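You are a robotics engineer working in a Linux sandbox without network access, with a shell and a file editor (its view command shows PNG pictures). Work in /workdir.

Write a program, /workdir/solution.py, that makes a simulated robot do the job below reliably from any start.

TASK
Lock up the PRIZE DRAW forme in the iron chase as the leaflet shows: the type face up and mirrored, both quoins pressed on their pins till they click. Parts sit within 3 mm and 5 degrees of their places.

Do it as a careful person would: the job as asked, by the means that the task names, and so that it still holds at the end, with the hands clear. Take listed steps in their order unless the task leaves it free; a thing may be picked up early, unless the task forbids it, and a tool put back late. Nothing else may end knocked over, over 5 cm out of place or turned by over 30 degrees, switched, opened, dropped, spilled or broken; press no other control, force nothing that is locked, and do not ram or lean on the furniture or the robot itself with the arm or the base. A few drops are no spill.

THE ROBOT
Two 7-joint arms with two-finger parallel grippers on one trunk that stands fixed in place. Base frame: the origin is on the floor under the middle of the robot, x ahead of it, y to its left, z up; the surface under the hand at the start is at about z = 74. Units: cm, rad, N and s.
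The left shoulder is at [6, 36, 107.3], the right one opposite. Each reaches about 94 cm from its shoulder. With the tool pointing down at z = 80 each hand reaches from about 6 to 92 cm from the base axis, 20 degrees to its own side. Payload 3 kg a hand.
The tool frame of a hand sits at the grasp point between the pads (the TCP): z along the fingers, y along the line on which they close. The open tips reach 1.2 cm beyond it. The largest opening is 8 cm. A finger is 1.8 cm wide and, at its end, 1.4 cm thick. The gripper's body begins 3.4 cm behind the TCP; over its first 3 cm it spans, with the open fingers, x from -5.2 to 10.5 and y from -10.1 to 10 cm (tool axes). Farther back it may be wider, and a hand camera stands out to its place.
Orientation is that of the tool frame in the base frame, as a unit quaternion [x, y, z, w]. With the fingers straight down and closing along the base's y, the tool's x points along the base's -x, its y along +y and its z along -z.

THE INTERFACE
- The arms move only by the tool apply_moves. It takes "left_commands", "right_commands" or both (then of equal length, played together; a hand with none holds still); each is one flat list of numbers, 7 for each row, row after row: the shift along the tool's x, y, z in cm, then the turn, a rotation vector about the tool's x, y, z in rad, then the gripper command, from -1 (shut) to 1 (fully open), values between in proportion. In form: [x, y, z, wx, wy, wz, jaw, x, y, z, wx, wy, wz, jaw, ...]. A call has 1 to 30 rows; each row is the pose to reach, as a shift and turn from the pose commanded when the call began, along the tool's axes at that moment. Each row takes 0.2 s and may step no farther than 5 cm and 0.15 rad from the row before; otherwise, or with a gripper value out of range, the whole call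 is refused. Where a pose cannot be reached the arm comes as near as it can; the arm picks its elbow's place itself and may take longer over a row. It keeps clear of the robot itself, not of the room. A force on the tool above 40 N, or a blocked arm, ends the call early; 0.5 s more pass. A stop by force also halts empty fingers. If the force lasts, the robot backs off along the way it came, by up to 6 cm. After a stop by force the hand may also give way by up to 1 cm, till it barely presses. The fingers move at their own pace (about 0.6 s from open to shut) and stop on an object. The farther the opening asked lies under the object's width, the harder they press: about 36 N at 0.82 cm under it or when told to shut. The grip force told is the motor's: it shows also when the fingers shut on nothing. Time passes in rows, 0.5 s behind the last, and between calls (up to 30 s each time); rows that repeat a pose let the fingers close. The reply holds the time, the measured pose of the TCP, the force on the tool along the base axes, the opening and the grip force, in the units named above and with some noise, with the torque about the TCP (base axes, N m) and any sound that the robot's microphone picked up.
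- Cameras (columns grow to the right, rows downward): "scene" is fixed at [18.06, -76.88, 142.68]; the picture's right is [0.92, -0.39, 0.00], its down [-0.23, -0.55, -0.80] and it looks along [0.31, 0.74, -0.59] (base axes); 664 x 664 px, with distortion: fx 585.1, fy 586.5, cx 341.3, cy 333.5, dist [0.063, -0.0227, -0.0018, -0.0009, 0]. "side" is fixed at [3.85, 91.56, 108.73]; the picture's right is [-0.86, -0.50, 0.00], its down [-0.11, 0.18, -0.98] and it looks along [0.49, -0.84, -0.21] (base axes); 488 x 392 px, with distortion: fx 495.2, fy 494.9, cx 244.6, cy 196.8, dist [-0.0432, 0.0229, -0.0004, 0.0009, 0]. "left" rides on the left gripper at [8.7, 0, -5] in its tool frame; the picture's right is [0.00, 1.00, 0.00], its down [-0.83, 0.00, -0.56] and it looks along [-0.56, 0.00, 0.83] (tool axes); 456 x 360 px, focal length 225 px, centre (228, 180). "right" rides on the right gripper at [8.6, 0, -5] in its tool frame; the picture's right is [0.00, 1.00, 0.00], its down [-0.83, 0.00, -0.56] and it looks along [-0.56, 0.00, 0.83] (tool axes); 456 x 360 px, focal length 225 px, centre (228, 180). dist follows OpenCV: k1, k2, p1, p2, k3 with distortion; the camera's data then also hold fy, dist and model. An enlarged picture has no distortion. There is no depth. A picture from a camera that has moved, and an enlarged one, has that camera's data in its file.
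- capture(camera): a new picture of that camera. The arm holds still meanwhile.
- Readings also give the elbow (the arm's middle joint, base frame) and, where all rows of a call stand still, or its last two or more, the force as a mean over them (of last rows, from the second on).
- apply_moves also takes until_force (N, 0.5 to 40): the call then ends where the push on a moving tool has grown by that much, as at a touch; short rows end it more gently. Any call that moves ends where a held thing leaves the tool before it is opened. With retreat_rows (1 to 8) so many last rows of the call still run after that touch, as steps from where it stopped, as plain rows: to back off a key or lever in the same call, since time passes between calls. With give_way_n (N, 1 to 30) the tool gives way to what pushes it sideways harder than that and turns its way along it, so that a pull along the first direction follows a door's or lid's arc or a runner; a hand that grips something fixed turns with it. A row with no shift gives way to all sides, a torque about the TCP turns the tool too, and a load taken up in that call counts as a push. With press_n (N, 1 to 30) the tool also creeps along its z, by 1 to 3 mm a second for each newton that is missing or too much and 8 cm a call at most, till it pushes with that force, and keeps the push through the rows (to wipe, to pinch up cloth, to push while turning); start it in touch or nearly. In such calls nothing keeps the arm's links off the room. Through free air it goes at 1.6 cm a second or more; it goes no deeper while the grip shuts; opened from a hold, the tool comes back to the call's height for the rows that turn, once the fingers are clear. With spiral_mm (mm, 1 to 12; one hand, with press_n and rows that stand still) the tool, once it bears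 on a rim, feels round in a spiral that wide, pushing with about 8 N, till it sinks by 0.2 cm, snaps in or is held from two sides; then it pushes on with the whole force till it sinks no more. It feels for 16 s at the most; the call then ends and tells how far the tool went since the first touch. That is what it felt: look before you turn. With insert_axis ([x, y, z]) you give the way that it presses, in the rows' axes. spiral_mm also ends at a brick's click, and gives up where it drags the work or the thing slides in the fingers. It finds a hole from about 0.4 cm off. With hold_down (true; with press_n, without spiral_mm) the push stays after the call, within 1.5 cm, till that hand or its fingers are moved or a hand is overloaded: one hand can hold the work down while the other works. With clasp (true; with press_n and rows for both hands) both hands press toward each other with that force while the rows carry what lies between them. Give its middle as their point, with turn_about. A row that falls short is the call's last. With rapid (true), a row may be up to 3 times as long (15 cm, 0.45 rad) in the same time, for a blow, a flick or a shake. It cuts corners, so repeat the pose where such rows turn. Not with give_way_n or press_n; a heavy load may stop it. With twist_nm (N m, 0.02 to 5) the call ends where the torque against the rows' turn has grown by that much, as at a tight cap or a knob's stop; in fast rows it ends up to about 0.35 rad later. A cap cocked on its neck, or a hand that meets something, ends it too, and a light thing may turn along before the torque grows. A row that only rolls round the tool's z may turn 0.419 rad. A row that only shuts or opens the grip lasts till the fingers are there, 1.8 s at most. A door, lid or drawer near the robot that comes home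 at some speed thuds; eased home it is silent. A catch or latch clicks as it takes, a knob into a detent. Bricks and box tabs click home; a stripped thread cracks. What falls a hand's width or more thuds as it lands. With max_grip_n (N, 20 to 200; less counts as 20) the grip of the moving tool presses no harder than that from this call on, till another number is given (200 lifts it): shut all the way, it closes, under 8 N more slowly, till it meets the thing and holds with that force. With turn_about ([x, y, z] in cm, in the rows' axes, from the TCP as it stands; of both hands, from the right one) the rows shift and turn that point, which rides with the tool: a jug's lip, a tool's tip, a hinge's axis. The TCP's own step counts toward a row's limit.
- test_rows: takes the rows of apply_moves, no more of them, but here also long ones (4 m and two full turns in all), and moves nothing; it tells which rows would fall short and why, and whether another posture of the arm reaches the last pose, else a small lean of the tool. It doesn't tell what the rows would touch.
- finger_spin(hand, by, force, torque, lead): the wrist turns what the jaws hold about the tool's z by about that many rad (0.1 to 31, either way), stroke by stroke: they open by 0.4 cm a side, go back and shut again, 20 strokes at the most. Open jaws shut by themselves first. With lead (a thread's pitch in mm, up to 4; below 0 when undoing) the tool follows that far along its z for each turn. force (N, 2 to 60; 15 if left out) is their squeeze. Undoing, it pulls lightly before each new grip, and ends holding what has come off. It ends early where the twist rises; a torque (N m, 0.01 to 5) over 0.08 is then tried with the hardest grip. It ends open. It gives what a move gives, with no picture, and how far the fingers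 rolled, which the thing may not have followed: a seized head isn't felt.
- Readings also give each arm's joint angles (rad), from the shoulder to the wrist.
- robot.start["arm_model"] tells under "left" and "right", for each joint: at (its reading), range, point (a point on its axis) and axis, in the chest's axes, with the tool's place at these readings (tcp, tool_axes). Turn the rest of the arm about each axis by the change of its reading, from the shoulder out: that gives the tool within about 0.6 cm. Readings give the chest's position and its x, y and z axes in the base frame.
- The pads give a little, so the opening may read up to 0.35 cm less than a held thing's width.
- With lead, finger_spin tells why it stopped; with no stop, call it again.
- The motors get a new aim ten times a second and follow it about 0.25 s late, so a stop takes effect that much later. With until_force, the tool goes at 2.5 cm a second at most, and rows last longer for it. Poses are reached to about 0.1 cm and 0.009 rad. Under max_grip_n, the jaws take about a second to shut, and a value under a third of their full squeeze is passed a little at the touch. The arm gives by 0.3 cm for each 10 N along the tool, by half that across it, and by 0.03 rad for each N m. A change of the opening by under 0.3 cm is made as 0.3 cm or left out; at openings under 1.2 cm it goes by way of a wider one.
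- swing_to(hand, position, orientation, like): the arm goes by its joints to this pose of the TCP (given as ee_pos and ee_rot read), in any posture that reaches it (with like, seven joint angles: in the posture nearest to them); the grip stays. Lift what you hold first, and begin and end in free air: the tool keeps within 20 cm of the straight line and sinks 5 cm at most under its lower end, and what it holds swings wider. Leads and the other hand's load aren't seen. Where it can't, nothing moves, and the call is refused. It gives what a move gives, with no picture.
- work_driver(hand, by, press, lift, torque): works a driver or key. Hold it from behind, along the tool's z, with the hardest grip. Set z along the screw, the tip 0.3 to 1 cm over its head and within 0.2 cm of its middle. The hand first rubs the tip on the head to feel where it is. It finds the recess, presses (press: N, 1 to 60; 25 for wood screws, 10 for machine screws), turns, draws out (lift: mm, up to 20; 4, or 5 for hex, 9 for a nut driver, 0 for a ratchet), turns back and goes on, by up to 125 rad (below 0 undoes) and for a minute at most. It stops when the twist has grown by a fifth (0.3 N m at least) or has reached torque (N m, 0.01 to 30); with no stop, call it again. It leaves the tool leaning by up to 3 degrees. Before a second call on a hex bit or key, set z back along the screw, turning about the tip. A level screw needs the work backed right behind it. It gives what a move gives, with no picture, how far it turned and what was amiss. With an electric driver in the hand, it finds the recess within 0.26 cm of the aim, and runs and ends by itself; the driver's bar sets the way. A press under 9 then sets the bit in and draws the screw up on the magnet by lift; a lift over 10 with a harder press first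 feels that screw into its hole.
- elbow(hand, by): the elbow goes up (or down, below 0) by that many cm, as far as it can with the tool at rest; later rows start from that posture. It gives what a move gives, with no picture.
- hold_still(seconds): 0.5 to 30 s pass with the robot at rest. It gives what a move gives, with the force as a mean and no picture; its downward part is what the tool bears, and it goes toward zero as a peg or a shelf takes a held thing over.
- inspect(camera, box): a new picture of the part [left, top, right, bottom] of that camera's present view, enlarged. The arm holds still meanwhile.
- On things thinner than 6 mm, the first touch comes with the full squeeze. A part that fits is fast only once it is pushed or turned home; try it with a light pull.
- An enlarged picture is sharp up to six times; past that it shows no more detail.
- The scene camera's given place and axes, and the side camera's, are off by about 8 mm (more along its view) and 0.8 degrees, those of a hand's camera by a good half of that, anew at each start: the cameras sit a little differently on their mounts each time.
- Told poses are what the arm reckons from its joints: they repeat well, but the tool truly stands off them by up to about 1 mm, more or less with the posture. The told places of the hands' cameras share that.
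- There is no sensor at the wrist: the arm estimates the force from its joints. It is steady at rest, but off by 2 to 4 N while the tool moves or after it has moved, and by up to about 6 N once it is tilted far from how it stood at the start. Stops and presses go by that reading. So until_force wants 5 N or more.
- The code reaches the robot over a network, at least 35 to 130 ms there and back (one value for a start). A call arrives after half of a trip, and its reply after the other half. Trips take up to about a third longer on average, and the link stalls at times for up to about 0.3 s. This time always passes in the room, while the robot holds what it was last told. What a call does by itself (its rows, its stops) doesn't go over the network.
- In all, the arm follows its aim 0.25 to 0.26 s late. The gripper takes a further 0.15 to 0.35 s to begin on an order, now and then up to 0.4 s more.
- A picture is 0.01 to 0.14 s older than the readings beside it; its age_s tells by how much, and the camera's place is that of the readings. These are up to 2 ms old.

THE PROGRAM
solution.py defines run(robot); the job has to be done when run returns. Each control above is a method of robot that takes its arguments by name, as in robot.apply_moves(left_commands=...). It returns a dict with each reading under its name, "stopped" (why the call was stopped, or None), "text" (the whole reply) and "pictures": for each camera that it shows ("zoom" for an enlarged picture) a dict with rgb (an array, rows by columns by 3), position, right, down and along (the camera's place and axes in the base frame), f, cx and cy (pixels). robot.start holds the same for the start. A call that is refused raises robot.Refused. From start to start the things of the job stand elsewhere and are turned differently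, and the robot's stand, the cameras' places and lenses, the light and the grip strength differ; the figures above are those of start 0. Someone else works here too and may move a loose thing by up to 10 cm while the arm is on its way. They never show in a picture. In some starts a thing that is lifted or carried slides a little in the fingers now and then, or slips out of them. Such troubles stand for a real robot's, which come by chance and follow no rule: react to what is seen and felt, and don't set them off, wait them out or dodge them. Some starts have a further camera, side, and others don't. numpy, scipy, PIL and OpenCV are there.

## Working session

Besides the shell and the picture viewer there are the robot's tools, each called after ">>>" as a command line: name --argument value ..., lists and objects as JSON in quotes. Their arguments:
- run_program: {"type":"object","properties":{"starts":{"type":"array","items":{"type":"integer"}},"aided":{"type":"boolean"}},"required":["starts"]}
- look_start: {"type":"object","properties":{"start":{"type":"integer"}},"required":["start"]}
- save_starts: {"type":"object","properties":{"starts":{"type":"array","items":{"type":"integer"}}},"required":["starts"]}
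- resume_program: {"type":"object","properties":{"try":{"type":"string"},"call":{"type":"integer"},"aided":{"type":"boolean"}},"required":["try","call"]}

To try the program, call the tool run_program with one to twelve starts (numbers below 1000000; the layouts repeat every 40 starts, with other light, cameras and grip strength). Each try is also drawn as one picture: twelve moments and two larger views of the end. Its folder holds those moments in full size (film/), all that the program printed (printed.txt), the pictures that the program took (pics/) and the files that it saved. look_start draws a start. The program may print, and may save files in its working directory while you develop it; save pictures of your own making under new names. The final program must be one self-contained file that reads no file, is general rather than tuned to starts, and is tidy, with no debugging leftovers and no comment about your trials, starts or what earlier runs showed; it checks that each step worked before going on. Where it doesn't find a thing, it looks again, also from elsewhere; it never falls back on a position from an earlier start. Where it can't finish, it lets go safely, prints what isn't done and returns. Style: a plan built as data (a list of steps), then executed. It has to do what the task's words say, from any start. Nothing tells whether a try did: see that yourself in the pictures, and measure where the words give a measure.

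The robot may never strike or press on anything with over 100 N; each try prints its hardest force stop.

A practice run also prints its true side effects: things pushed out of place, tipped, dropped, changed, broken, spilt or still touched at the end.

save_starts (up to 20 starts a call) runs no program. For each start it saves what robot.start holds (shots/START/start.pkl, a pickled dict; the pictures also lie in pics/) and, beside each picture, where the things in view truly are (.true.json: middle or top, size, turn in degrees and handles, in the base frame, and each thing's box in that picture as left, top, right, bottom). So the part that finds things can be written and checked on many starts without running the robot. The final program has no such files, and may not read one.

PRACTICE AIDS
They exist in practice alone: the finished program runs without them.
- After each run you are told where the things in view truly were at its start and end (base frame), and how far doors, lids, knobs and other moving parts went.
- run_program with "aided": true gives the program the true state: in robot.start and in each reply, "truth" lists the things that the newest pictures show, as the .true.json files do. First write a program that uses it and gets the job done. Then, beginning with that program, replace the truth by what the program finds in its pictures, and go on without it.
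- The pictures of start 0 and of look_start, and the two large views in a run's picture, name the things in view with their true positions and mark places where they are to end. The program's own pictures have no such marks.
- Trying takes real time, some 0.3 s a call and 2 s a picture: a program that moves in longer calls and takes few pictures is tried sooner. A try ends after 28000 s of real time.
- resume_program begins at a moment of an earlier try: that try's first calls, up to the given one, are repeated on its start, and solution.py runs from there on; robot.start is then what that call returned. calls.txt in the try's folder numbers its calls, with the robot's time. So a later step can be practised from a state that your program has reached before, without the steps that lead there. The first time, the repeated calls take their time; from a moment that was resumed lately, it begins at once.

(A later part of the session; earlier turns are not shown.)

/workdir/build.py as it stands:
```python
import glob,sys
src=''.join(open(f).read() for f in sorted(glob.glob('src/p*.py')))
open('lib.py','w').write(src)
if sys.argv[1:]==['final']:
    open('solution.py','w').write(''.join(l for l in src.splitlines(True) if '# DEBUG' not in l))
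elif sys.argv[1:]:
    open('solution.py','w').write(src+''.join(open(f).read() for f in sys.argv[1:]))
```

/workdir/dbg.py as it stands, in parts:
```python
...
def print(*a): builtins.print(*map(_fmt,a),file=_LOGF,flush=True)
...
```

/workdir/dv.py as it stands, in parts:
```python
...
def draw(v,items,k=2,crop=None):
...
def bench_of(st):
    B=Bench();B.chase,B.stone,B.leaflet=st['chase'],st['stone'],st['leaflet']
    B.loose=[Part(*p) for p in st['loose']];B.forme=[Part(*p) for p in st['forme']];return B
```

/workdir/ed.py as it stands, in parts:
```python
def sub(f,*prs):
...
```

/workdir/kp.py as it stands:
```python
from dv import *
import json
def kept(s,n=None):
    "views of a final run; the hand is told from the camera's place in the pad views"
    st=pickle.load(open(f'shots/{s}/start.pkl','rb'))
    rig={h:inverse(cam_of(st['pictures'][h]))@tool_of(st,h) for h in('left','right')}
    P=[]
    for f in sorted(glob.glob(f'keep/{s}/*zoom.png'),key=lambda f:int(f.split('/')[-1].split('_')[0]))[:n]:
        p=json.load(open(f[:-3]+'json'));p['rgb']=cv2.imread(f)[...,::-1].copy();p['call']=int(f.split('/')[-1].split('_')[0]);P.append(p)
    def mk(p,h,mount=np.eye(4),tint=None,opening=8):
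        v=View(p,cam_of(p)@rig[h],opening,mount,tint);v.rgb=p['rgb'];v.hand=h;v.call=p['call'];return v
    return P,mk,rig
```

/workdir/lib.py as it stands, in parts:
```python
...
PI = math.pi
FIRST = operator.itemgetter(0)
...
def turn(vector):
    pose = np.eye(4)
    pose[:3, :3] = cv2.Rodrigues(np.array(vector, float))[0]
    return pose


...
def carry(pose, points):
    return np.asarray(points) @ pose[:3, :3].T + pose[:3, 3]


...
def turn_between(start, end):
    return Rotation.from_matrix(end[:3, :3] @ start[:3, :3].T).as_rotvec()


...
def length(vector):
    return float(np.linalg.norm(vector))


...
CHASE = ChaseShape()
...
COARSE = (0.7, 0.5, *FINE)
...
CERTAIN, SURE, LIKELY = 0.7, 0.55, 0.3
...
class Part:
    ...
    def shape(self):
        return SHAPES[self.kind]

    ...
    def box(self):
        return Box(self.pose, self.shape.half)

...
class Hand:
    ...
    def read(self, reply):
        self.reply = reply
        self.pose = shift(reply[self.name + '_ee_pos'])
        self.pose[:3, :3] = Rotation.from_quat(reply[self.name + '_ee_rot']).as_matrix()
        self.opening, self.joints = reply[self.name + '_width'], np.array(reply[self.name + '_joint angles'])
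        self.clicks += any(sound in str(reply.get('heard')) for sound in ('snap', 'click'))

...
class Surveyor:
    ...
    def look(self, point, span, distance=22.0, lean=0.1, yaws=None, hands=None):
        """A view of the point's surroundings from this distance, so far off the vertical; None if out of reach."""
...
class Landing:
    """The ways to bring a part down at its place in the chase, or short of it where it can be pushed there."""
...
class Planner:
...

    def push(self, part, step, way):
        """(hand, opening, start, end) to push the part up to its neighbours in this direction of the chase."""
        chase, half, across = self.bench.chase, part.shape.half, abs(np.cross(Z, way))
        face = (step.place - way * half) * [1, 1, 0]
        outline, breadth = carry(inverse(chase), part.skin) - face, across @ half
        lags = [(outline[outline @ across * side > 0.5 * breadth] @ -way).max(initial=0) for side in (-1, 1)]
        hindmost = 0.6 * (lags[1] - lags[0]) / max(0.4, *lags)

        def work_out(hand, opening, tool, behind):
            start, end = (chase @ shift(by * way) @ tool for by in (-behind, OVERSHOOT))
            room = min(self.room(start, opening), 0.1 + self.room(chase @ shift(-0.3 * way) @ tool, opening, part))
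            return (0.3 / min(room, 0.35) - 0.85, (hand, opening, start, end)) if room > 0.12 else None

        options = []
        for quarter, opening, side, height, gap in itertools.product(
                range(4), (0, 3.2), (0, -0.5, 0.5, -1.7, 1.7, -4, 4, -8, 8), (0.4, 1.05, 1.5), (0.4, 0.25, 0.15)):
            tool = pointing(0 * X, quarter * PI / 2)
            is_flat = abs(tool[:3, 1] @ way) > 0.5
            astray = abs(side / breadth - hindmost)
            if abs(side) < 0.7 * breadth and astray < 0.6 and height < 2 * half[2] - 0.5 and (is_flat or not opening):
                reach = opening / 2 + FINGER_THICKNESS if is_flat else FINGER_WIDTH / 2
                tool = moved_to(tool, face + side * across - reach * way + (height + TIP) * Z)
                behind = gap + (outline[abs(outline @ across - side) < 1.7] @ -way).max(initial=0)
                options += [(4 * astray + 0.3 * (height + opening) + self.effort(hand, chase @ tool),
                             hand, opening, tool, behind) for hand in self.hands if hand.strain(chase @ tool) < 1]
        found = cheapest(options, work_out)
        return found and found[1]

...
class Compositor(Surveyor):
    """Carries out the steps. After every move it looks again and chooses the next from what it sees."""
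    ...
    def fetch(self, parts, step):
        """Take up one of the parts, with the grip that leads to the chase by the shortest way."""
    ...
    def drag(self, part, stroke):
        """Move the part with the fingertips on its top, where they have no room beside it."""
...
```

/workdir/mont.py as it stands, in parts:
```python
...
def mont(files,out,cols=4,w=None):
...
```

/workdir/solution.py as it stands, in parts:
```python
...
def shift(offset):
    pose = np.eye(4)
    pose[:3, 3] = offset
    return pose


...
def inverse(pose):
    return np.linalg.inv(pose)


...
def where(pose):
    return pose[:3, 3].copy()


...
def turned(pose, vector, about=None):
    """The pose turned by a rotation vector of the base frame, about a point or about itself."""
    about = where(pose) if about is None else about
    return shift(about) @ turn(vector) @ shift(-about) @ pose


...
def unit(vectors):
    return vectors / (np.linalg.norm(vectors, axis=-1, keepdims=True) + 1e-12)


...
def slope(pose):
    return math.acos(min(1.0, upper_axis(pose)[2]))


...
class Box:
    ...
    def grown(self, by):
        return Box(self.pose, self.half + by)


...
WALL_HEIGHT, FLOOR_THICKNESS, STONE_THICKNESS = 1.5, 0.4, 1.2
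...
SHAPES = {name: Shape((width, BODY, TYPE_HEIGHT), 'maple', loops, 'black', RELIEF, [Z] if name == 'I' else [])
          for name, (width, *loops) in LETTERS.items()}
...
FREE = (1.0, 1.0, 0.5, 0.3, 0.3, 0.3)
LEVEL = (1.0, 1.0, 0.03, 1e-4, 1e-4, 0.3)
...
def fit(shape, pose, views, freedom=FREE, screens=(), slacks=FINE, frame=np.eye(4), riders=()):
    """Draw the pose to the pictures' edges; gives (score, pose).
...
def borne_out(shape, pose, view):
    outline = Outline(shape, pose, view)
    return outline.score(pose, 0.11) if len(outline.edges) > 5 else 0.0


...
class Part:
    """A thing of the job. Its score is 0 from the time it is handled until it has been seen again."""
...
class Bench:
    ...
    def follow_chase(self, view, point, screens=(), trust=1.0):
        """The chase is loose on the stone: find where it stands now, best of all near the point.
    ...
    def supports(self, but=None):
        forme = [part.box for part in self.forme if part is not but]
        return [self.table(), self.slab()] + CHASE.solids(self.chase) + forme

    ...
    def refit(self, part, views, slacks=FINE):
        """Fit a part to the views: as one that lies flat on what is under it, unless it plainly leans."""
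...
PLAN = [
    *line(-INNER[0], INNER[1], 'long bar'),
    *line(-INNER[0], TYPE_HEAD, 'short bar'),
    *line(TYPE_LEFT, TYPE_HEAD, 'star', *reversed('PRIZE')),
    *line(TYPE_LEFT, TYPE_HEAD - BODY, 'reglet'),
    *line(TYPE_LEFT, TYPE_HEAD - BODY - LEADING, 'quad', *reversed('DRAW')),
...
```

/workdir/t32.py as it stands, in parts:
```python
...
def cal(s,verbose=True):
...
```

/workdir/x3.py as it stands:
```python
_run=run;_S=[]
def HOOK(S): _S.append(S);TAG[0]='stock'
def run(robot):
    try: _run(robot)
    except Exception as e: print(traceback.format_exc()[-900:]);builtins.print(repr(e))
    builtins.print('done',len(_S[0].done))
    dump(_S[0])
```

```bash
cd /workdir && python build.py && cp final_v9.py solution.py; ls runs/*/R.pkl; for d in runs/03[6-9]_* runs/04*; do echo -n "$d:$(ls $d/pics 2>/dev/null | wc -l) "; done; df -h /workdir | tail -1
cat > t36.py <<'E'
from t32 import *
P,mk,out=cal(36)
m,tint,C,_,_=out['right']
_,B,R=rec('041_start36')
B.chase=C;B.forme=[];B.loose=[]
V={p['call']:mk(p,'right',m,tint) for p in P if p['call'] in (84,100,108,110,112)}
st=PLAN[0];sh=SHAPES['long bar']
def propped(T):
    along=T[:3,0]*sh.half[0]
    return [turned(T,WALL_HEIGHT/(2*sh.half[0])*unit(np.cross(e,Z)),where(T)-e) for e in (along,-along)]
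for ids,short in (((100,),2.0),((108,),0),((110,112),0)):
    vs=[V[i] for i in ids]
    for v in vs: B.follow_chase(v,where(B.chase))
    T=B.chase@shift(st.place-short*Y)
    p=Part('long bar',T);B.refit(p,vs);print(ids,'refit',round(p.score,2),where(inverse(B.chase)@p.pose)-st.place,slope(p.pose))
    scr=[b.grown([-.1,-.1,-.08]) for b in B.supports()]
    for g in [p.pose]+propped(p.pose):
        s,q=fit(sh,g,vs,LEVEL,scr);print('   ',round(s,2),where(inverse(B.chase)@q)-st.place,[round(borne_out(sh,q,v),2) for v in vs])
    s,q=fit(sh,p.pose,vs,FREE,scr);print('  free',round(s,2),where(inverse(B.chase)@q)-st.place,q[2,:3])
E
python t36.py
```

```text
runs/010_start12/R.pkl
runs/010_start14/R.pkl
runs/010_start16/R.pkl
runs/011_start16/R.pkl
runs/012_start13/R.pkl
runs/012_start18/R.pkl
runs/012_start2/R.pkl
runs/012_start4/R.pkl
runs/012_start6/R.pkl
runs/013_start13/R.pkl
runs/013_start2/R.pkl
runs/014_start0/R.pkl
runs/014_start13/R.pkl
runs/014_start15/R.pkl
runs/014_start2/R.pkl
runs/014_start4/R.pkl
runs/037_start207/R.pkl
runs/037_start230/R.pkl
runs/037_start232/R.pkl
runs/037_start233/R.pkl
runs/037_start346/R.pkl
runs/038_start402/R.pkl
runs/038_start403/R.pkl
runs/038_start408/R.pkl
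runs/038_start410/R.pkl
runs/038_start413/R.pkl
runs/041_start36/R.pkl
runs/036_start216:252 runs/036_start305:256 runs/036_start311:252 runs/036_start32:334 runs/036_start340:252 runs/037_start207:228 runs/037_start230:254 runs/037_start232:274 runs/037_start233:324 runs/037_start346:258 runs/038_start402:232 runs/038_start403:264 runs/038_start408:242 runs/038_start410:258 runs/038_start413:260 runs/039_start414:300 runs/039_start417:232 runs/039_start419:230 runs/039_start421:240 runs/039_start422:234 runs/040_start34:258 runs/040_start35:258 runs/040_start36:286 runs/040_start37:230 runs/040_start38:264 runs/041_start36:250 /dev/vda        252G  4.5G   77G   6% /
36 first 0.85 [54.382  4.059 75.925]
  left 5 0.8628564601809121 mount [0.043 0.152 0.537] [-0.006 -0.001  0.004] chase [54.979  4.037 75.554] 0.003 pads [0.98 0.98 0.79 0.7  0.86] ch [0.86 0.85 0.89 0.91 0.82]
  right 4 0.84567706356082 mount [-0.704 -0.271  0.129] [ 0.004  0.003 -0.008] chase [54.971  4.001 75.512] 0.0058 pads [0.99 0.79 0.62 0.99] ch [0.84 0.87 0.9  0.84]
   chase 0.83 [ 0.03  -0.012  0.   ] -0.0001
(100,) refit 0.92 [ 0.359 -1.836  0.001] 2.9802322387695312e-08
    0.92 [ 0.361 -1.836  0.003] [0.95]
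    0.94 [ 0.386 -1.911  0.749] [0.96]
    0.73 [ 0.999 -1.901  0.75 ] [0.8]
  free 0.96 [ 0.343 -1.855  0.29 ] [0.028 0.009 1.   ]
   chase 0.34 [-0.023  0.04   0.   ] -0.0003
(108,) refit 0.89 [-0.011  0.125  0.001] 3.6500241499888574e-08
    0.89 [-0.011  0.125  0.002] [0.94]
    0.94 [0.014 0.01  0.749] [0.96]
    0.63 [-0.276  0.01   0.75 ] [0.7]
  free 0.94 [-0.031  0.201  0.107] [0.06  0.104 0.993]
   chase 0.51 [0.048 0.033 0.   ] 0.0004
   chase 0.26 [-0.053  0.045  0.   ] -0.0002
(110, 112) refit 0.54 [ 0.257 -0.047  0.89 ] 0.024690026928575876
    0.93 [ 0.258 -0.053  0.896] [0.88, 0.96]
    0.75 [ 0.239 -0.285  1.638] [0.9, 0.65]
    0.68 [ 0.253 -0.289  1.64 ] [0.31, 0.92]
  free 0.93 [ 0.186 -0.125  1.044] [ 0.055 -0.04   0.998]
```

```bash
cd /workdir && for r in 040 041; do awk '$2>105 && $2<162' runs/${r}_start36/calls.txt | awk '{printf "%s:%s:%s ", $1,$2,substr($4,1,3)}'; echo; done
cat > t36b.py <<'E'
from t32 import *
P,mk,out=cal(36)
m,tint,C,_,_=out['right']
V2,B,R=rec('041_start36')
print('041 mount',where(R['cal']['right'][0]),turn_between(np.eye(4),R['cal']['right'][0]))
for l in R['log']:
    if l['tag']=='0' and l['hand']=='right': print(l['time'],where(l['pose']),l['f'],l['w'],(l['stopped'] or '')[:30])
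V={p['call']:mk(p,'right',m,tint,1.63 if p['call']==90 else 3.4) for p in P if p['call'] in (84,90)}
sh=SHAPES['long bar']
p=Part('long bar',shift([58.2,-20.3,76.0]));B.loose=[];B.forme=[];B.chase=C
B.refit(p,[V[84]],COARSE);print(p.score,where(p.pose),'grip',where(inverse(V[84].tool)@p.pose))
v=V[90];print(where(v.tool))
g=inverse(V[84].tool)@p.pose;g[:3,3]=[-4.78,0,.79]
for x,z,pi in itertools.product((0,-.6,.6),(0,.5),(0,)):
    s,q=fit(sh,v.tool@shift([x,0,z])@g,[v],(0.3,0.03,0.2,0.003,0.1,0.003),frame=v.tool);q=inverse(v.tool)@q;print(x,z,round(s,2),where(q),turn_between(g,q))
s,q=fit(sh,v.tool@g,[v],(0.3,0.03,0.2,0.003,0.1,0.003),frame=v.tool)
cv2.imwrite('m36.png',draw(v,[(sh,q),(CHASE,C)],2))
E
python t36b.py
```

```text
68:106.8:app 69:106.8:ins 70:111.1:app 71:111.2:ins 72:114.2:app 73:115.4:app 74:116.7:app 75:120.0:app 76:120.0:ins 77:122.9:app 78:124.3:app 79:125.9:app 80:126.7:app 81:127.8:app 82:129.0:app 83:130.4:app 84:130.5:ins 85:132.4:app 86:134.6:app 87:137.9:app 88:138.9:app 89:140.1:app 90:141.7:app 91:141.8:ins 92:143.2:app 93:143.3:ins 94:144.7:app 95:144.8:ins 96:152.7:app 97:155.7:app 98:155.7:ins 99:159.0:app 100:160.1:app 101:161.5:app 
62:106.8:app 63:111.1:app 64:111.2:ins 65:113.5:app 66:113.6:ins 67:116.8:app 68:116.8:ins 69:121.3:app 70:124.6:app 71:124.7:ins 72:127.9:app 73:129.9:app 74:131.2:app 75:134.5:app 76:134.6:ins 77:137.2:app 78:138.6:app 79:140.4:app 80:141.4:app 81:142.5:app 82:143.7:app 83:145.3:app 84:145.3:ins 85:147.2:app 86:149.3:app 87:152.3:app 88:153.6:app 89:154.8:app 90:156.4:app 91:156.5:ins 92:157.9:app 93:158.0:ins 94:159.4:app 95:159.5:ins 
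36 first 0.85 [54.382  4.059 75.925]
  left 5 0.8628564601809121 mount [0.043 0.152 0.537] [-0.006 -0.001  0.004] chase [54.979  4.037 75.554] 0.003 pads [0.98 0.98 0.79 0.7  0.86] ch [0.86 0.85 0.89 0.91 0.82]
  right 4 0.84567706356082 mount [-0.704 -0.271  0.129] [ 0.004  0.003 -0.008] chase [54.971  4.001 75.512] 0.0058 pads [0.99 0.79 0.62 0.99] ch [0.84 0.87 0.9  0.84]
041 mount [-0.674 -0.282  0.116] [ 0.003  0.002 -0.008]
124.6 [ 53.39 -15.6   82.71] [-0.3  0.6 -0.5] 3.38 
127.9 [ 53.51 -15.54  76.71] [-1.1  0.1  2.1] 3.38 
129.9 [ 53.51 -15.54  76.71] [-1.4  0.   2. ] 1.63 
131.2 [ 53.54 -15.52  80.87] [-1.2  1.5 -2.1] 1.63 
134.5 [60.43 -0.86 82.03] [-1.8 -0.6 -1.1] 1.63 
137.2 [60.49 -0.88 78.69] [-1.8  0.9  0. ] 1.63 
138.6 [60.76 -0.59 78.66] [-3.  -5.6  0.6] 1.63 
140.4 [60.85 -0.59 78.18] [-1.7 -4.3 -0.3] 1.63 stopped in row 6 (right hand):
141.4 [60.84 -0.59 78.21] [-0.6  0.1 -0.2] 1.63 
142.5 [60.86 -0.6  78.17] [-1.9 -0.2  0.1] 2.04 
143.7 [60.92 -0.72 82.36] [-1.5  0.4 -1.2] 2.04 
145.3 [55.1   7.95 90.22] [-1.2 -0.1  0.5] 8.0 
147.2 [58.18  5.79 80.83] [-1.8  1.2  0.9] 0.0 
149.3 [58.11  5.86 77.14] [-1.7 -0.8  0. ] 0.0 
152.3 [60.36  5.84 77.18] [-4.8 -0.4  0.2] 0.0 
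153.6 [59.95  5.86 77.16] [-0.9  0.3 -0.4] 0.0 
154.8 [59.95  5.78 81.34] [-1.5  0.3 -0.5] 0.0 
156.4 [55.76  7.84 90.06] [-0.2 -0.6 -0.2] 7.96 
157.9 [50.96 14.92 89.4 ] [-0.6 -1.1 -0.3] 7.96 
159.4 [52.83  2.16 89.32] [-1.5  0.9 -1. ] 7.96 
0.8999210692410838 [ 58.268 -20.428  75.917] grip [-4.884 -0.023  6.697]
[60.318 -0.877 82.08 ]
0 0 0.55 [-4.667 -0.     0.799] [-0.    -0.007  0.   ]
0 0.5 0.46 [-4.623  0.004  1.25 ] [0.    0.033 0.   ]
-0.6 0 0.69 [-5.222 -0.001  0.807] [-0.    -0.006  0.   ]
-0.6 0.5 0.63 [-5.205  0.003  1.262] [0.   0.03 0.  ]
0.6 0 0.56 [-4.618 -0.008  0.823] [-0.     0.004 -0.001]
0.6 0.5 0.42 [-4.043  0.001  1.252] [-0.     0.038 -0.   ]
```

View /workdir/m36.png

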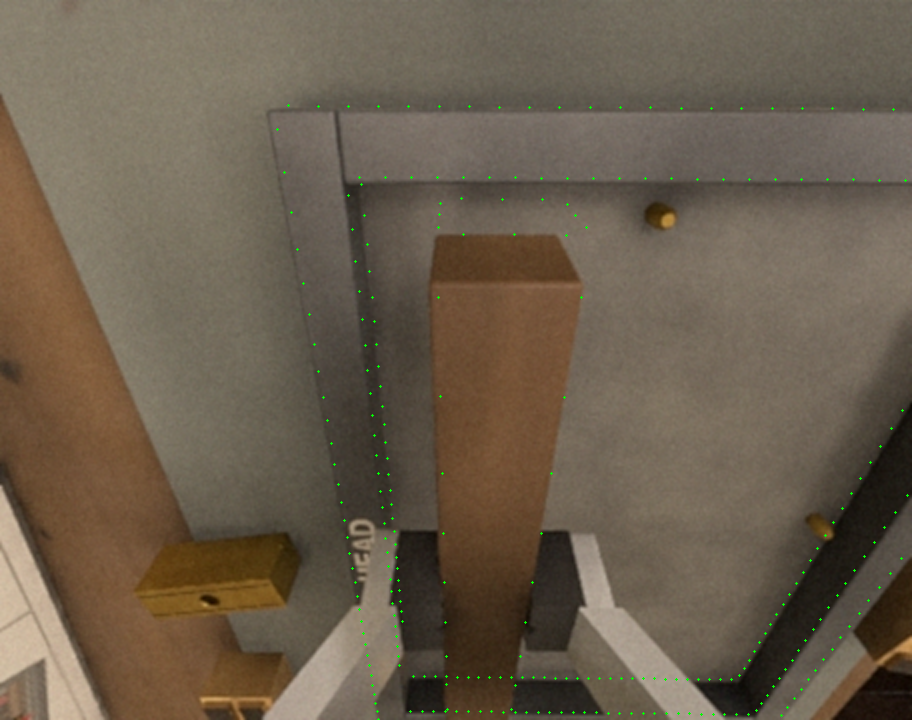

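```bash
cd /workdir && cat > t36c.py <<'E'
from t32 import *
sh=SHAPES['long bar'];ims=[]
import builtins
for r in ['041_start36','037_start207','037_start230','037_start232','037_start233','037_start346','038_start402','038_start403','038_start408','038_start410','038_start413']:
    V,B,R=rec(r)
    L=open(f'runs/{r}/log.txt').read()
    seg=L[L.index('0 long bar t'):L.index('1 short bar t')]
    gs=re.findall(r'grasp \w+ \[(.*?)\] lean (\S+)',seg);ih=re.findall(r'in hand.*',seg)
    vs=[v for v in V if v.tag=='0' and v.d['opening']<1.8 and v.d['opening']>1.3]
    print(r,gs,ih,re.findall(r'lag.*',seg)[:1])
    if len(gs)==1 and float(gs[0][1])<.05:
        v=vs[0];g=shift(list(map(float,gs[0][0].split())))@turn(PI*X);o=[]
        for x,z,pi in itertools.product((0,-.6,.6),(0,.5),(0,-.2,.2)):
            s,q=fit(sh,v.tool@shift([x,0,z])@turn(pi*Y)@g,[v],(0.3,0.03,0.2,0.003,0.1,0.003),frame=v.tool);o.append((s,q))
        for s,q in [o[0]]+sorted(o,key=FIRST)[::-1][:2]:
            q=inverse(v.tool)@q;print('    ',round(s,2),where(q)-where(g),turn_between(g,q))
        if len(ims)<6: ims.append(draw(v,[(sh,v.tool@g)],1))
mont(ims,'m36.png',3)
E
python t36c.py
```

```text
041_start36 [('-4.78 0 0.79', '0')] ['in hand 0.56 0.56 [-0.14 0 0.02] [-0.03]'] ['lag [2.05 0.04]']
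     0.56 [-0.134 -0.004  0.022] [-0.    -0.029 -0.   ]
     0.56 [-0.134 -0.004  0.022] [-0.    -0.029 -0.   ]
     0.56 [-0.181  0.004  0.011] [ 0.    -0.039  0.001]
037_start207 [('-4.78 0 0.79', '0')] ['in hand 0.94 0.94 [0.06 0.01 -0.01] [-0.01]'] ['lag [1.88 0.13]']
     0.94 [ 0.069  0.012 -0.011] [ 0.    -0.005  0.001]
     0.94 [ 0.069  0.012 -0.011] [ 0.    -0.005  0.001]
     0.89 [0.436 0.013 0.018] [0.    0.002 0.001]
037_start230 [('-4.78 0 0.79', '0')] ['in hand 0.92 0.92 [-0.03 0 0] [0]'] ['lag [1.83 0.11]']
     0.92 [-0.021 -0.002 -0.002] [-0.     0.004 -0.001]
     0.92 [-0.021 -0.002 -0.002] [-0.     0.004 -0.001]
     0.92 [-0.052 -0.002 -0.026] [ 0.    -0.005 -0.001]
037_start232 [('-4.78 0 0.79', '0')] ['in hand 0.95 0.95 [0.04 0.01 0.01] [-0.01]'] ['lag [1.75 0.12]']
     0.94 [0.042 0.007 0.009] [ 0.    -0.007  0.001]
     0.95 [0.306 0.006 0.023] [ 0.    -0.003  0.001]
     0.94 [0.042 0.007 0.009] [ 0.    -0.007  0.001]
037_start233 [('-4.78 0 0.79', '0')] ['in hand 0.92 0.92 [0.01 0 0.01] [0]'] ['lag [2.02 0.05]']
     0.92 [0.019 0.002 0.004] [0.    0.003 0.   ]
     0.92 [0.019 0.002 0.004] [0.    0.003 0.   ]
     0.84 [0.403 0.    0.034] [0.    0.008 0.   ]
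037_start346 [('-4.78 0 0.79', '0')] ['in hand 0.96 0.96 [0.01 0 -0.02] [0]'] ['lag [1.99 0.12]']
     0.96 [ 0.019 -0.003 -0.021] [-0.    -0.003 -0.   ]
     0.96 [ 0.019 -0.003 -0.021] [-0.    -0.003 -0.   ]
     0.94 [ 0.324 -0.002 -0.   ] [-0.     0.002 -0.   ]
038_start402 [('-4.78 0 0.79', '0')] ['in hand 0.93 0.93 [0 -0.01 0.01] [-0.01]'] ['lag [1.98 0.13]']
     0.93 [ 0.009 -0.01   0.014] [-0.    -0.007 -0.001]
     0.93 [ 0.009 -0.01   0.014] [-0.    -0.007 -0.001]
     0.89 [ 0.061 -0.011  0.455] [-0.     0.034 -0.001]
038_start403 [('-4.78 0 0.79', '0')] ['in hand 0.97 0.97 [0.05 0 0.02] [-0.01]'] ['lag [1.91 0.14]']
     0.97 [ 0.05  -0.001  0.016] [-0.    -0.012  0.   ]
     0.97 [ 0.05  -0.001  0.016] [-0.    -0.012  0.   ]
     0.95 [ 0.381 -0.     0.026] [ 0.    -0.008  0.   ]
038_start408 [('-4.78 0 0.79', '0')] ['in hand 0.45 0.45 [-0.16 0.01 0.04] [-0.06]'] ['lag [1.83 0.01]']
     0.45 [-0.156  0.005  0.039] [ 0.    -0.057  0.   ]
     0.53 [ 0.798 -0.     0.939] [-0.     0.205 -0.   ]
     0.52 [0.838 0.004 1.425] [0.    0.226 0.   ]
038_start410 [('-4.78 0 0.79', '0')] ['in hand 0.97 0.97 [-0.09 -0.01 0] [0]'] ['lag [1.83 0.04]']
     0.97 [-0.091 -0.009  0.003] [-0.     0.001 -0.001]
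     0.97 [-0.091 -0.009  0.003] [-0.     0.001 -0.001]
     0.96 [-0.118 -0.009 -0.029] [-0.    -0.007 -0.001]
038_start413 [('9.55 0 0.79', '0')] ['in hand 0.91 0.91 [0.01 0 0.03] [0.01]'] ['lag [1.94 0.03]']
     0.15 [-0.03   0.001  0.003] [ 0.    -0.018 -0.   ]
     0.17 [-0.346  0.002  1.875] [ 0.    -0.217 -0.   ]
     0.15 [-0.03   0.001  0.003] [ 0.    -0.018 -0.   ]
```

View /workdir/m36.png

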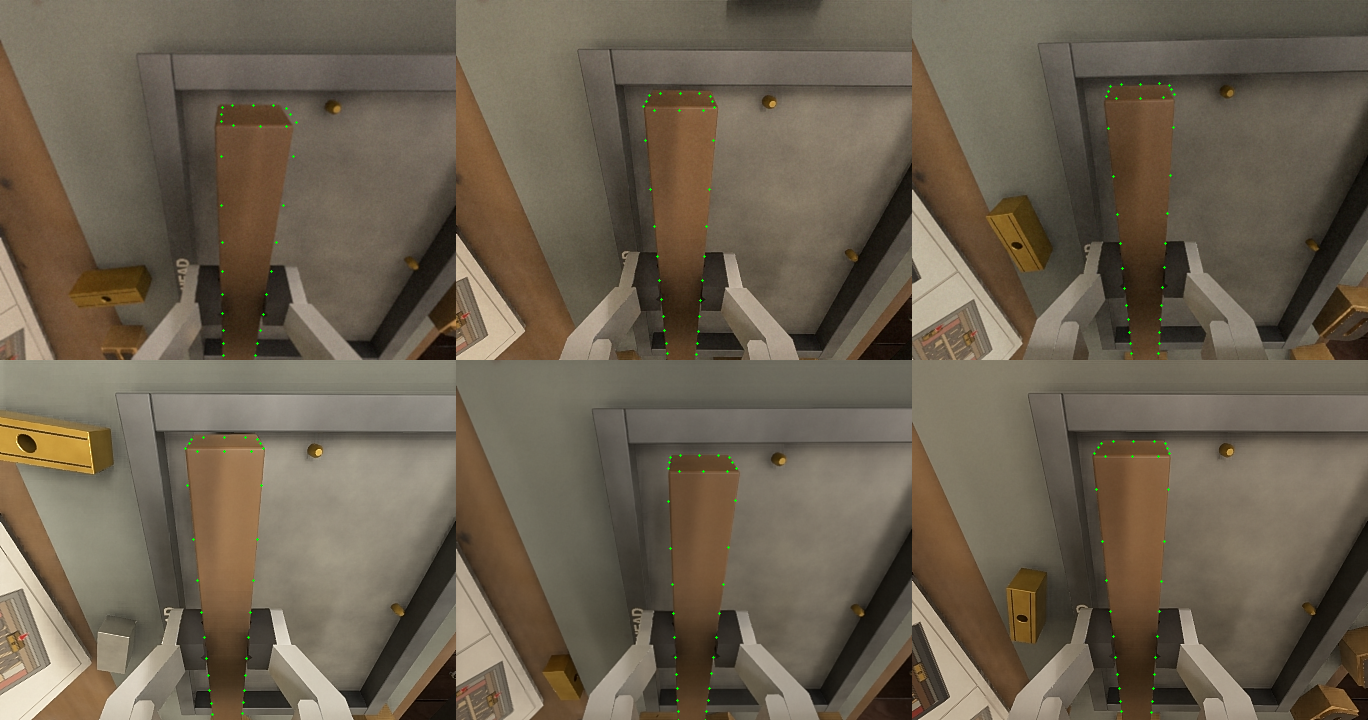

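```bash
cd /workdir && cat > t36d.py <<'E'
from t32 import *
import lib
sh=SHAPES['long bar']
def hyp(B,T,vs):
    along=T[:3,0]*sh.half[0]*np.sign(T[:3,0]@B.chase[:3,0])
    G=[T]+[turned(T,WALL_HEIGHT/(2*sh.half[0])*unit(np.cross(e,Z)),where(T)-e) for e in (along,-along)]
    scr=[b.grown([-.1,-.1,-.08]) for b in B.supports()]
    return [round(fit(sh,g,vs,LEVEL,scr)[0],2) for g in G]
P,mk,out=cal(36)
m,tint,C,_,_=out['right']
_,B,R=rec('041_start36')
B.chase=C;B.forme=[];B.loose=[]
V={p['call']:mk(p,'right',m,tint) for p in P if p['call'] in (110,112)}
print('propped',hyp(B,C@shift(PLAN[0].place),list(V.values())),hyp(B,C@shift(PLAN[0].place+.125*Y),list(V.values())))
for r in ['041_start36','037_start207','037_start230','037_start232','037_start233','037_start346','038_start402','038_start403','038_start408','038_start410','038_start413']:
    V,B,R=rec(r);o=[]
    for k in (0,15):
        B=bench_of(R['snap'][str(k+1)]);p=B.forme.pop();assert p.kind=='long bar'
        vs=[v for v in V if v.tag==str(k)][-2:]
        o.append(hyp(B,p.pose,vs))
    print(r,o)
E
python t36d.py
```

```text
36 first 0.85 [54.382  4.059 75.925]
  left 5 0.8628564601809121 mount [0.043 0.152 0.537] [-0.006 -0.001  0.004] chase [54.979  4.037 75.554] 0.003 pads [0.98 0.98 0.79 0.7  0.86] ch [0.86 0.85 0.89 0.91 0.82]
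  right 4 0.84567706356082 mount [-0.704 -0.271  0.129] [ 0.004  0.003 -0.008] chase [54.971  4.001 75.512] 0.0058 pads [0.99 0.79 0.62 0.99] ch [0.84 0.87 0.9  0.84]
propped [0.69, 0.97, 0.66] [0.69, 0.97, 0.9]
041_start36 [[0.96, 0.88, 0.83], [0.92, 0.82, 0.76]]
037_start207 [[0.96, 0.68, 0.79], [0.92, 0.61, 0.71]]
037_start230 [[0.97, 0.69, 0.7], [0.91, 0.6, 0.65]]
037_start232 [[0.97, 0.71, 0.7], [0.92, 0.65, 0.59]]
037_start233 [[0.97, 0.69, 0.71], [0.98, 0.66, 0.75]]
037_start346 [[0.95, 0.69, 0.7], [0.91, 0.63, 0.71]]
038_start402 [[0.94, 0.67, 0.66], [0.94, 0.64, 0.69]]
038_start403 [[0.95, 0.7, 0.67], [0.93, 0.63, 0.65]]
038_start408 [[0.96, 0.71, 0.89], [0.91, 0.67, 0.75]]
038_start410 [[0.95, 0.69, 0.67], [0.95, 0.63, 0.66]]
038_start413 [[0.96, 0.7, 0.65], [0.9, 0.57, 0.61]]
```

```bash
cd /workdir && cp -r src src_v9 && grep -n "def is_there" -B2 -A10 src/*.py; grep -n "def seat" -A50 src/p7*.py; cat x6.py; cat ed.py; cat smoke.py
```

```text
src/p3_bench.py-182-        self.loose.append(part)
src/p3_bench.py-183-
src/p3_bench.py:184:    def is_there(self, part, views):
src/p3_bench.py-185-        """Do the views show the part about where it is thought to be? Where they are clear, its pose is brought up."""
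src/p3_bench.py-186-        pose, score, earlier = part.pose, part.score, part.views
src/p3_bench.py-187-        seen = self.refit(part, views).score
src/p3_bench.py-188-        if seen < SURE or slope(part.pose) > 0.01:
src/p3_bench.py-189-            part.pose, part.score = pose, score
src/p3_bench.py-190-        part.views = earlier
src/p3_bench.py-191-        return seen > LIKELY / 2
src/p3_bench.py-192-
src/p3_bench.py-193-    def guesses(self, kind, views, places, ups):
src/p3_bench.py-194-        """The likeliest ways for a part of this kind to lie near the places, each of which comes with a view."""
273:    def seat(self, part, step):
274-        """Push or press a part that lies near its place; if it needs no more of that, the step is done."""
275-        count = self.counts[step]
276-        print('   lag', [round(self.lag(part, step, way), 2) for way in (Y, -X)])  # DEBUG
277-        if step.on_pin and not count['clicks']:
278-            count['presses'] += 1
279-            force = (None, 28, 33, 36)[count['presses'] % 4]
280-            return self.press(part, force) if force else self.fetch([part], step)
281-        for name, way in () if step.on_pin else (('head', Y), ('left', -X))[:2 - step.spans_chase]:
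282-            if self.lag(part, step, way) > min(0.18 + 0.05 * count[name], SLACK):
283-                count[name] += 1
284-                return self.push(part, step, way) if count[name] % 6 else self.fetch([part], step)
285-        self.bench.loose.remove(part)
286-        self.bench.forme.append(part)
287-        self.done[step] = part
288-        self.planner.tried.clear()
289-        return self.audit() if step.on_pin or step.spans_chase else None
290-
291-    def audit(self):
292-        """Look over the whole forme. A step whose part has left its place has to be done again."""
293-        bench = self.bench
294-        views = list(filter(None, [self.look(carry(bench.chase, x * X), 10, 22, 0.0) for x in (-7, 7)]))
295-        for view in views:
296-            bench.follow_chase(view, where(bench.chase))
297-        for step, part in list(self.done.items()) if views else ():
298-            is_there = bench.is_there(part, best_views(views, where(part.pose))) and self.is_near(part, step)
299-            if not is_there or max(self.lag(part, step, way) for way in (Y, -X)) > SLACK + 0.1:
300-                print(f'the {part.kind} has left its place')
301-                part.score = 0
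302-                bench.forme.remove(self.done.pop(step))
303-                bench.loose.append(part)
304-        print('   audit', max([self.lag(part, step, way) for step, part in self.done.items() for way in (Y, -X)], default=0))  # DEBUG
305-
306-    def advance(self, step):
307-        """Make the one move that the step needs next."""
308-        bench = self.bench
309-        parts = [part for part in bench.loose if part.kind == step.kind]
310-        if self.hand.load:
311-            self.deliver(self.use(self.hand), step)
312-        elif unseen := [part for part in bench.loose if not part.score]:
313-            self.check(unseen[0])
314-        elif self.last_seen is not None or not parts:
315-            point, self.last_seen = self.last_seen, None
316-            self.hunt(point)
317-        elif self.counts[step]['tries'] > 10 * (1 + self.counts[step]['audits']):
318-            self.counts[step]['audits'] += 1
319-            self.audit()
320-        elif inside := [part for part in parts if self.is_near(part, step)]:
321-            self.seat(inside[0], step)
322-        else:
323-            self.fetch(parts, step)
_put_in=Compositor.put_in;_DROPS={}
def put_in(self,hand,step):
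    if not _DROPS:
        rng=np.random.default_rng(int(abs(self.robot.start['left_ee_pos'][0])*100)+SEED)
        _DROPS.update({int(k):rng.uniform(.55,1) for k in rng.choice(np.arange(3,18),4,replace=False)});_DROPS[-1]=0
    share=_DROPS.pop(PLAN.index(step),None)
    if share is None: return _put_in(self,hand,step)
    over=shift(3.6*Z)@Landing(self.planner,hand.load,step)(hand,hand.grip)[1][0]
    r=[hand.aim,*self.route(hand,over)]
    poses=[p for a,b in zip(r,r[1:]) for p in hand.course(a,b)]
    hand.move(*poses[:math.ceil(share*len(poses))])
    print(f'{step.kind}: INJECT',where(inverse(self.bench.chase)@hand.pose@hand.grip))
    hand.set_jaws(hand.opening+1);hand.set_jaws(0)
    raise Setback('dropped')
Compositor.put_in=put_in
SEED=0
def sub(f,*prs):
    import glob
    f=glob.glob(f'src/{f}*')[0] if len(f)==2 else f
    s=open(f).read()
    for a,b in prs:
        assert s.count(a)==1,(f,a,s.count(a))
        s=s.replace(a,b)
    open(f,'w').write(s)
"run solution.py's logic against a stand-in robot with stubbed vision"
import sys,os,pickle,numpy as np,importlib.util,time
from fake import Fake as F0
spec=importlib.util.spec_from_file_location('sol','solution.py');M=importlib.util.module_from_spec(spec);sys.modules['sol']=M;spec.loader.exec_module(M)
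class Fake(F0):
    hold={'left':0,'right':0}
    def apply_moves(s,**k):
        r=super().apply_moves(**k)
        for h in s.T: r.update({h+'_joint angles':s.start[h+'_joint angles'],h+'_elbow':s.start[h+'_elbow'],h+'_ft_force':[0,0,0],h+'_gripper_force':0,h+'_width':max(s.w[h],s.hold[h])})
        r['heard']='snap' if k.get('until_force',0)>20 else None;return r
    def elbow(s,**k): return s.apply_moves()
    swing_to=hold_still=elbow
R=Fake(5);B0=pickle.load(open('v/B5.pkl','rb'))
def stock(S):
    B=S.bench;B.chase,B.stone,B.leaflet=B0.chase,B0.stone,B0.leaflet;B.stone[2,3]=B.chase[2,3]-.4
    B.loose=[M.Part(p.kind,p.pose,p.score) for p in B0.loose];S.use(S.hands[0])
    for p in B.loose:
        a={'reglet':M.X,'short bar':M.Y,'E':M.Y,'star':2*M.Y,'long quoin':M.X}.get(p.kind)
        if a is not None and 'flip' in sys.argv: p.pose=M.levelled(p.pose)@M.turn(a*np.pi/2);B.settle(p)
M.Surveyor.take_stock=stock
_fit=M.fit
def fit(shape,pose,*a,**k): _fit(shape,pose,*a,**k);return .9,pose
M.fit=fit
_so=M.Hand.shuts_on
def so(h,w): R.hold[h.name]=w;return _so(h,w)
M.Hand.shuts_on=so
M.dump=lambda S:0
M.run(R)
```

```bash
cd /workdir && python - <<'E'
from ed import sub
sub('p3',('''        return seen > LIKELY / 2

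    def guesses''','''        return seen > LIKELY / 2

    def downhill(self, bar, views):
        """If the views show one end of the bar up on the chase's wall, the direction to its other end; else zero."""
        def score(way):
            reach = bar.shape.half[0]
            pose = turned(bar.pose, WALL_HEIGHT / (2 * reach) * np.cross(Z, way), where(bar.pose) + reach * way)
            return fit(bar.shape, pose, views, LEVEL, screens)[0] - 0.1 * length(way)

        screens = [box.grown(-0.09) for box in self.supports()]
        print('   propped', [score(side * bar.pose[:3, 0]) for side in (0, 1, -1)])  # DEBUG
        return max((side * bar.pose[:3, 0] for side in (0, 1, -1)), key=score)

    def guesses'''))
sub('p7',('''                return self.push(part, step, way) if count[name] % 6 else self.fetch([part], step)
        self.bench.loose.remove(part)
''','''                return self.push(part, step, way) if count[name] % 6 else self.fetch([part], step)
        views = self.overlook() if step.on_pin or step.spans_chase else []
        if step.spans_chase and (way := self.bench.downhill(part, views)).any():
            count['draws'] += 1
            return self.draw_off_wall(part, way) if count['draws'] % 4 else self.fetch([part], step)
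        self.bench.loose.remove(part)
'''),('''        return self.audit() if step.on_pin or step.spans_chase else None

    def audit(self):
        """Look over the whole forme. A step whose part has left its place has to be done again."""
        bench = self.bench
        views = list(filter(None, [self.look(carry(bench.chase, x * X), 10, 22, 0.0) for x in (-7, 7)]))
        for view in views:
            bench.follow_chase(view, where(bench.chase))
''','''        return self.audit(views)

    def overlook(self):
        """Views from over both halves of the chase."""
        views = list(filter(None, [self.look(carry(self.bench.chase, x * X), 10, 22, 0.0) for x in (-7, 7)]))
        for view in views:
            self.bench.follow_chase(view, where(self.bench.chase))
        return views

    def audit(self, views):
        """A step whose part has left its place has to be done again."""
        bench = self.bench
'''),("""        print('   audit', max(""","""        if views: print('   audit', max("""),('''            self.audit()
''','''            self.audit(self.overlook())
'''),('''    def push(self, part, step, way):
''','''    def draw_off_wall(self, bar, way):
        """Draw a bar lengthwise till its raised end drops into the chase."""
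        flat = bar.pose
        self.drag(bar, 0.6 * way)
        bar.pose = flat

    def push(self, part, step, way):
'''))
E
cat > x8.py <<'E'
_dip=Landing.dipping;_BAD={}
def dipping(self,entry,end,hold,drop):
    k=PLAN.index(self.step);P=_dip(self,entry,end,hold,drop)
    if not P or not any(h.load for h in self.planner.hands) or _BAD.get(k)==0: return P
    if k not in _BAD:
        rng=np.random.default_rng(int(abs(self.planner.hands[0].robot.start['left_ee_pos'][0])*100)+k)
        _BAD[k]=rng.choice([.3,.4,.5,-.15,-.25]);print('INJECT',_BAD[k])
    x=_BAD[k];pl=where(end);pl[0]=self.step.place[0]+x;pl[2]=self.step.place[2]+.9
    return [shift(pl)@turn(-np.sign(x)*.063*Y)]
Landing.dipping=dipping
_lg=Compositor.let_go
def let_go(self,hand,*a):
    for k in _BAD: _BAD[k]=0
    return _lg(self,hand,*a)
Compositor.let_go=let_go
E
python build.py dbg.py x3.py && timeout 550 python smoke.py | tail -3; grep propped log.txt; python build.py dbg.py x3.py x8.py; rm -f runs/01[0-4]_*/R.pkl
```

```text
done 18
   propped [0.9 0.8 0.8]
   propped [0.9 0.8 0.8]
```

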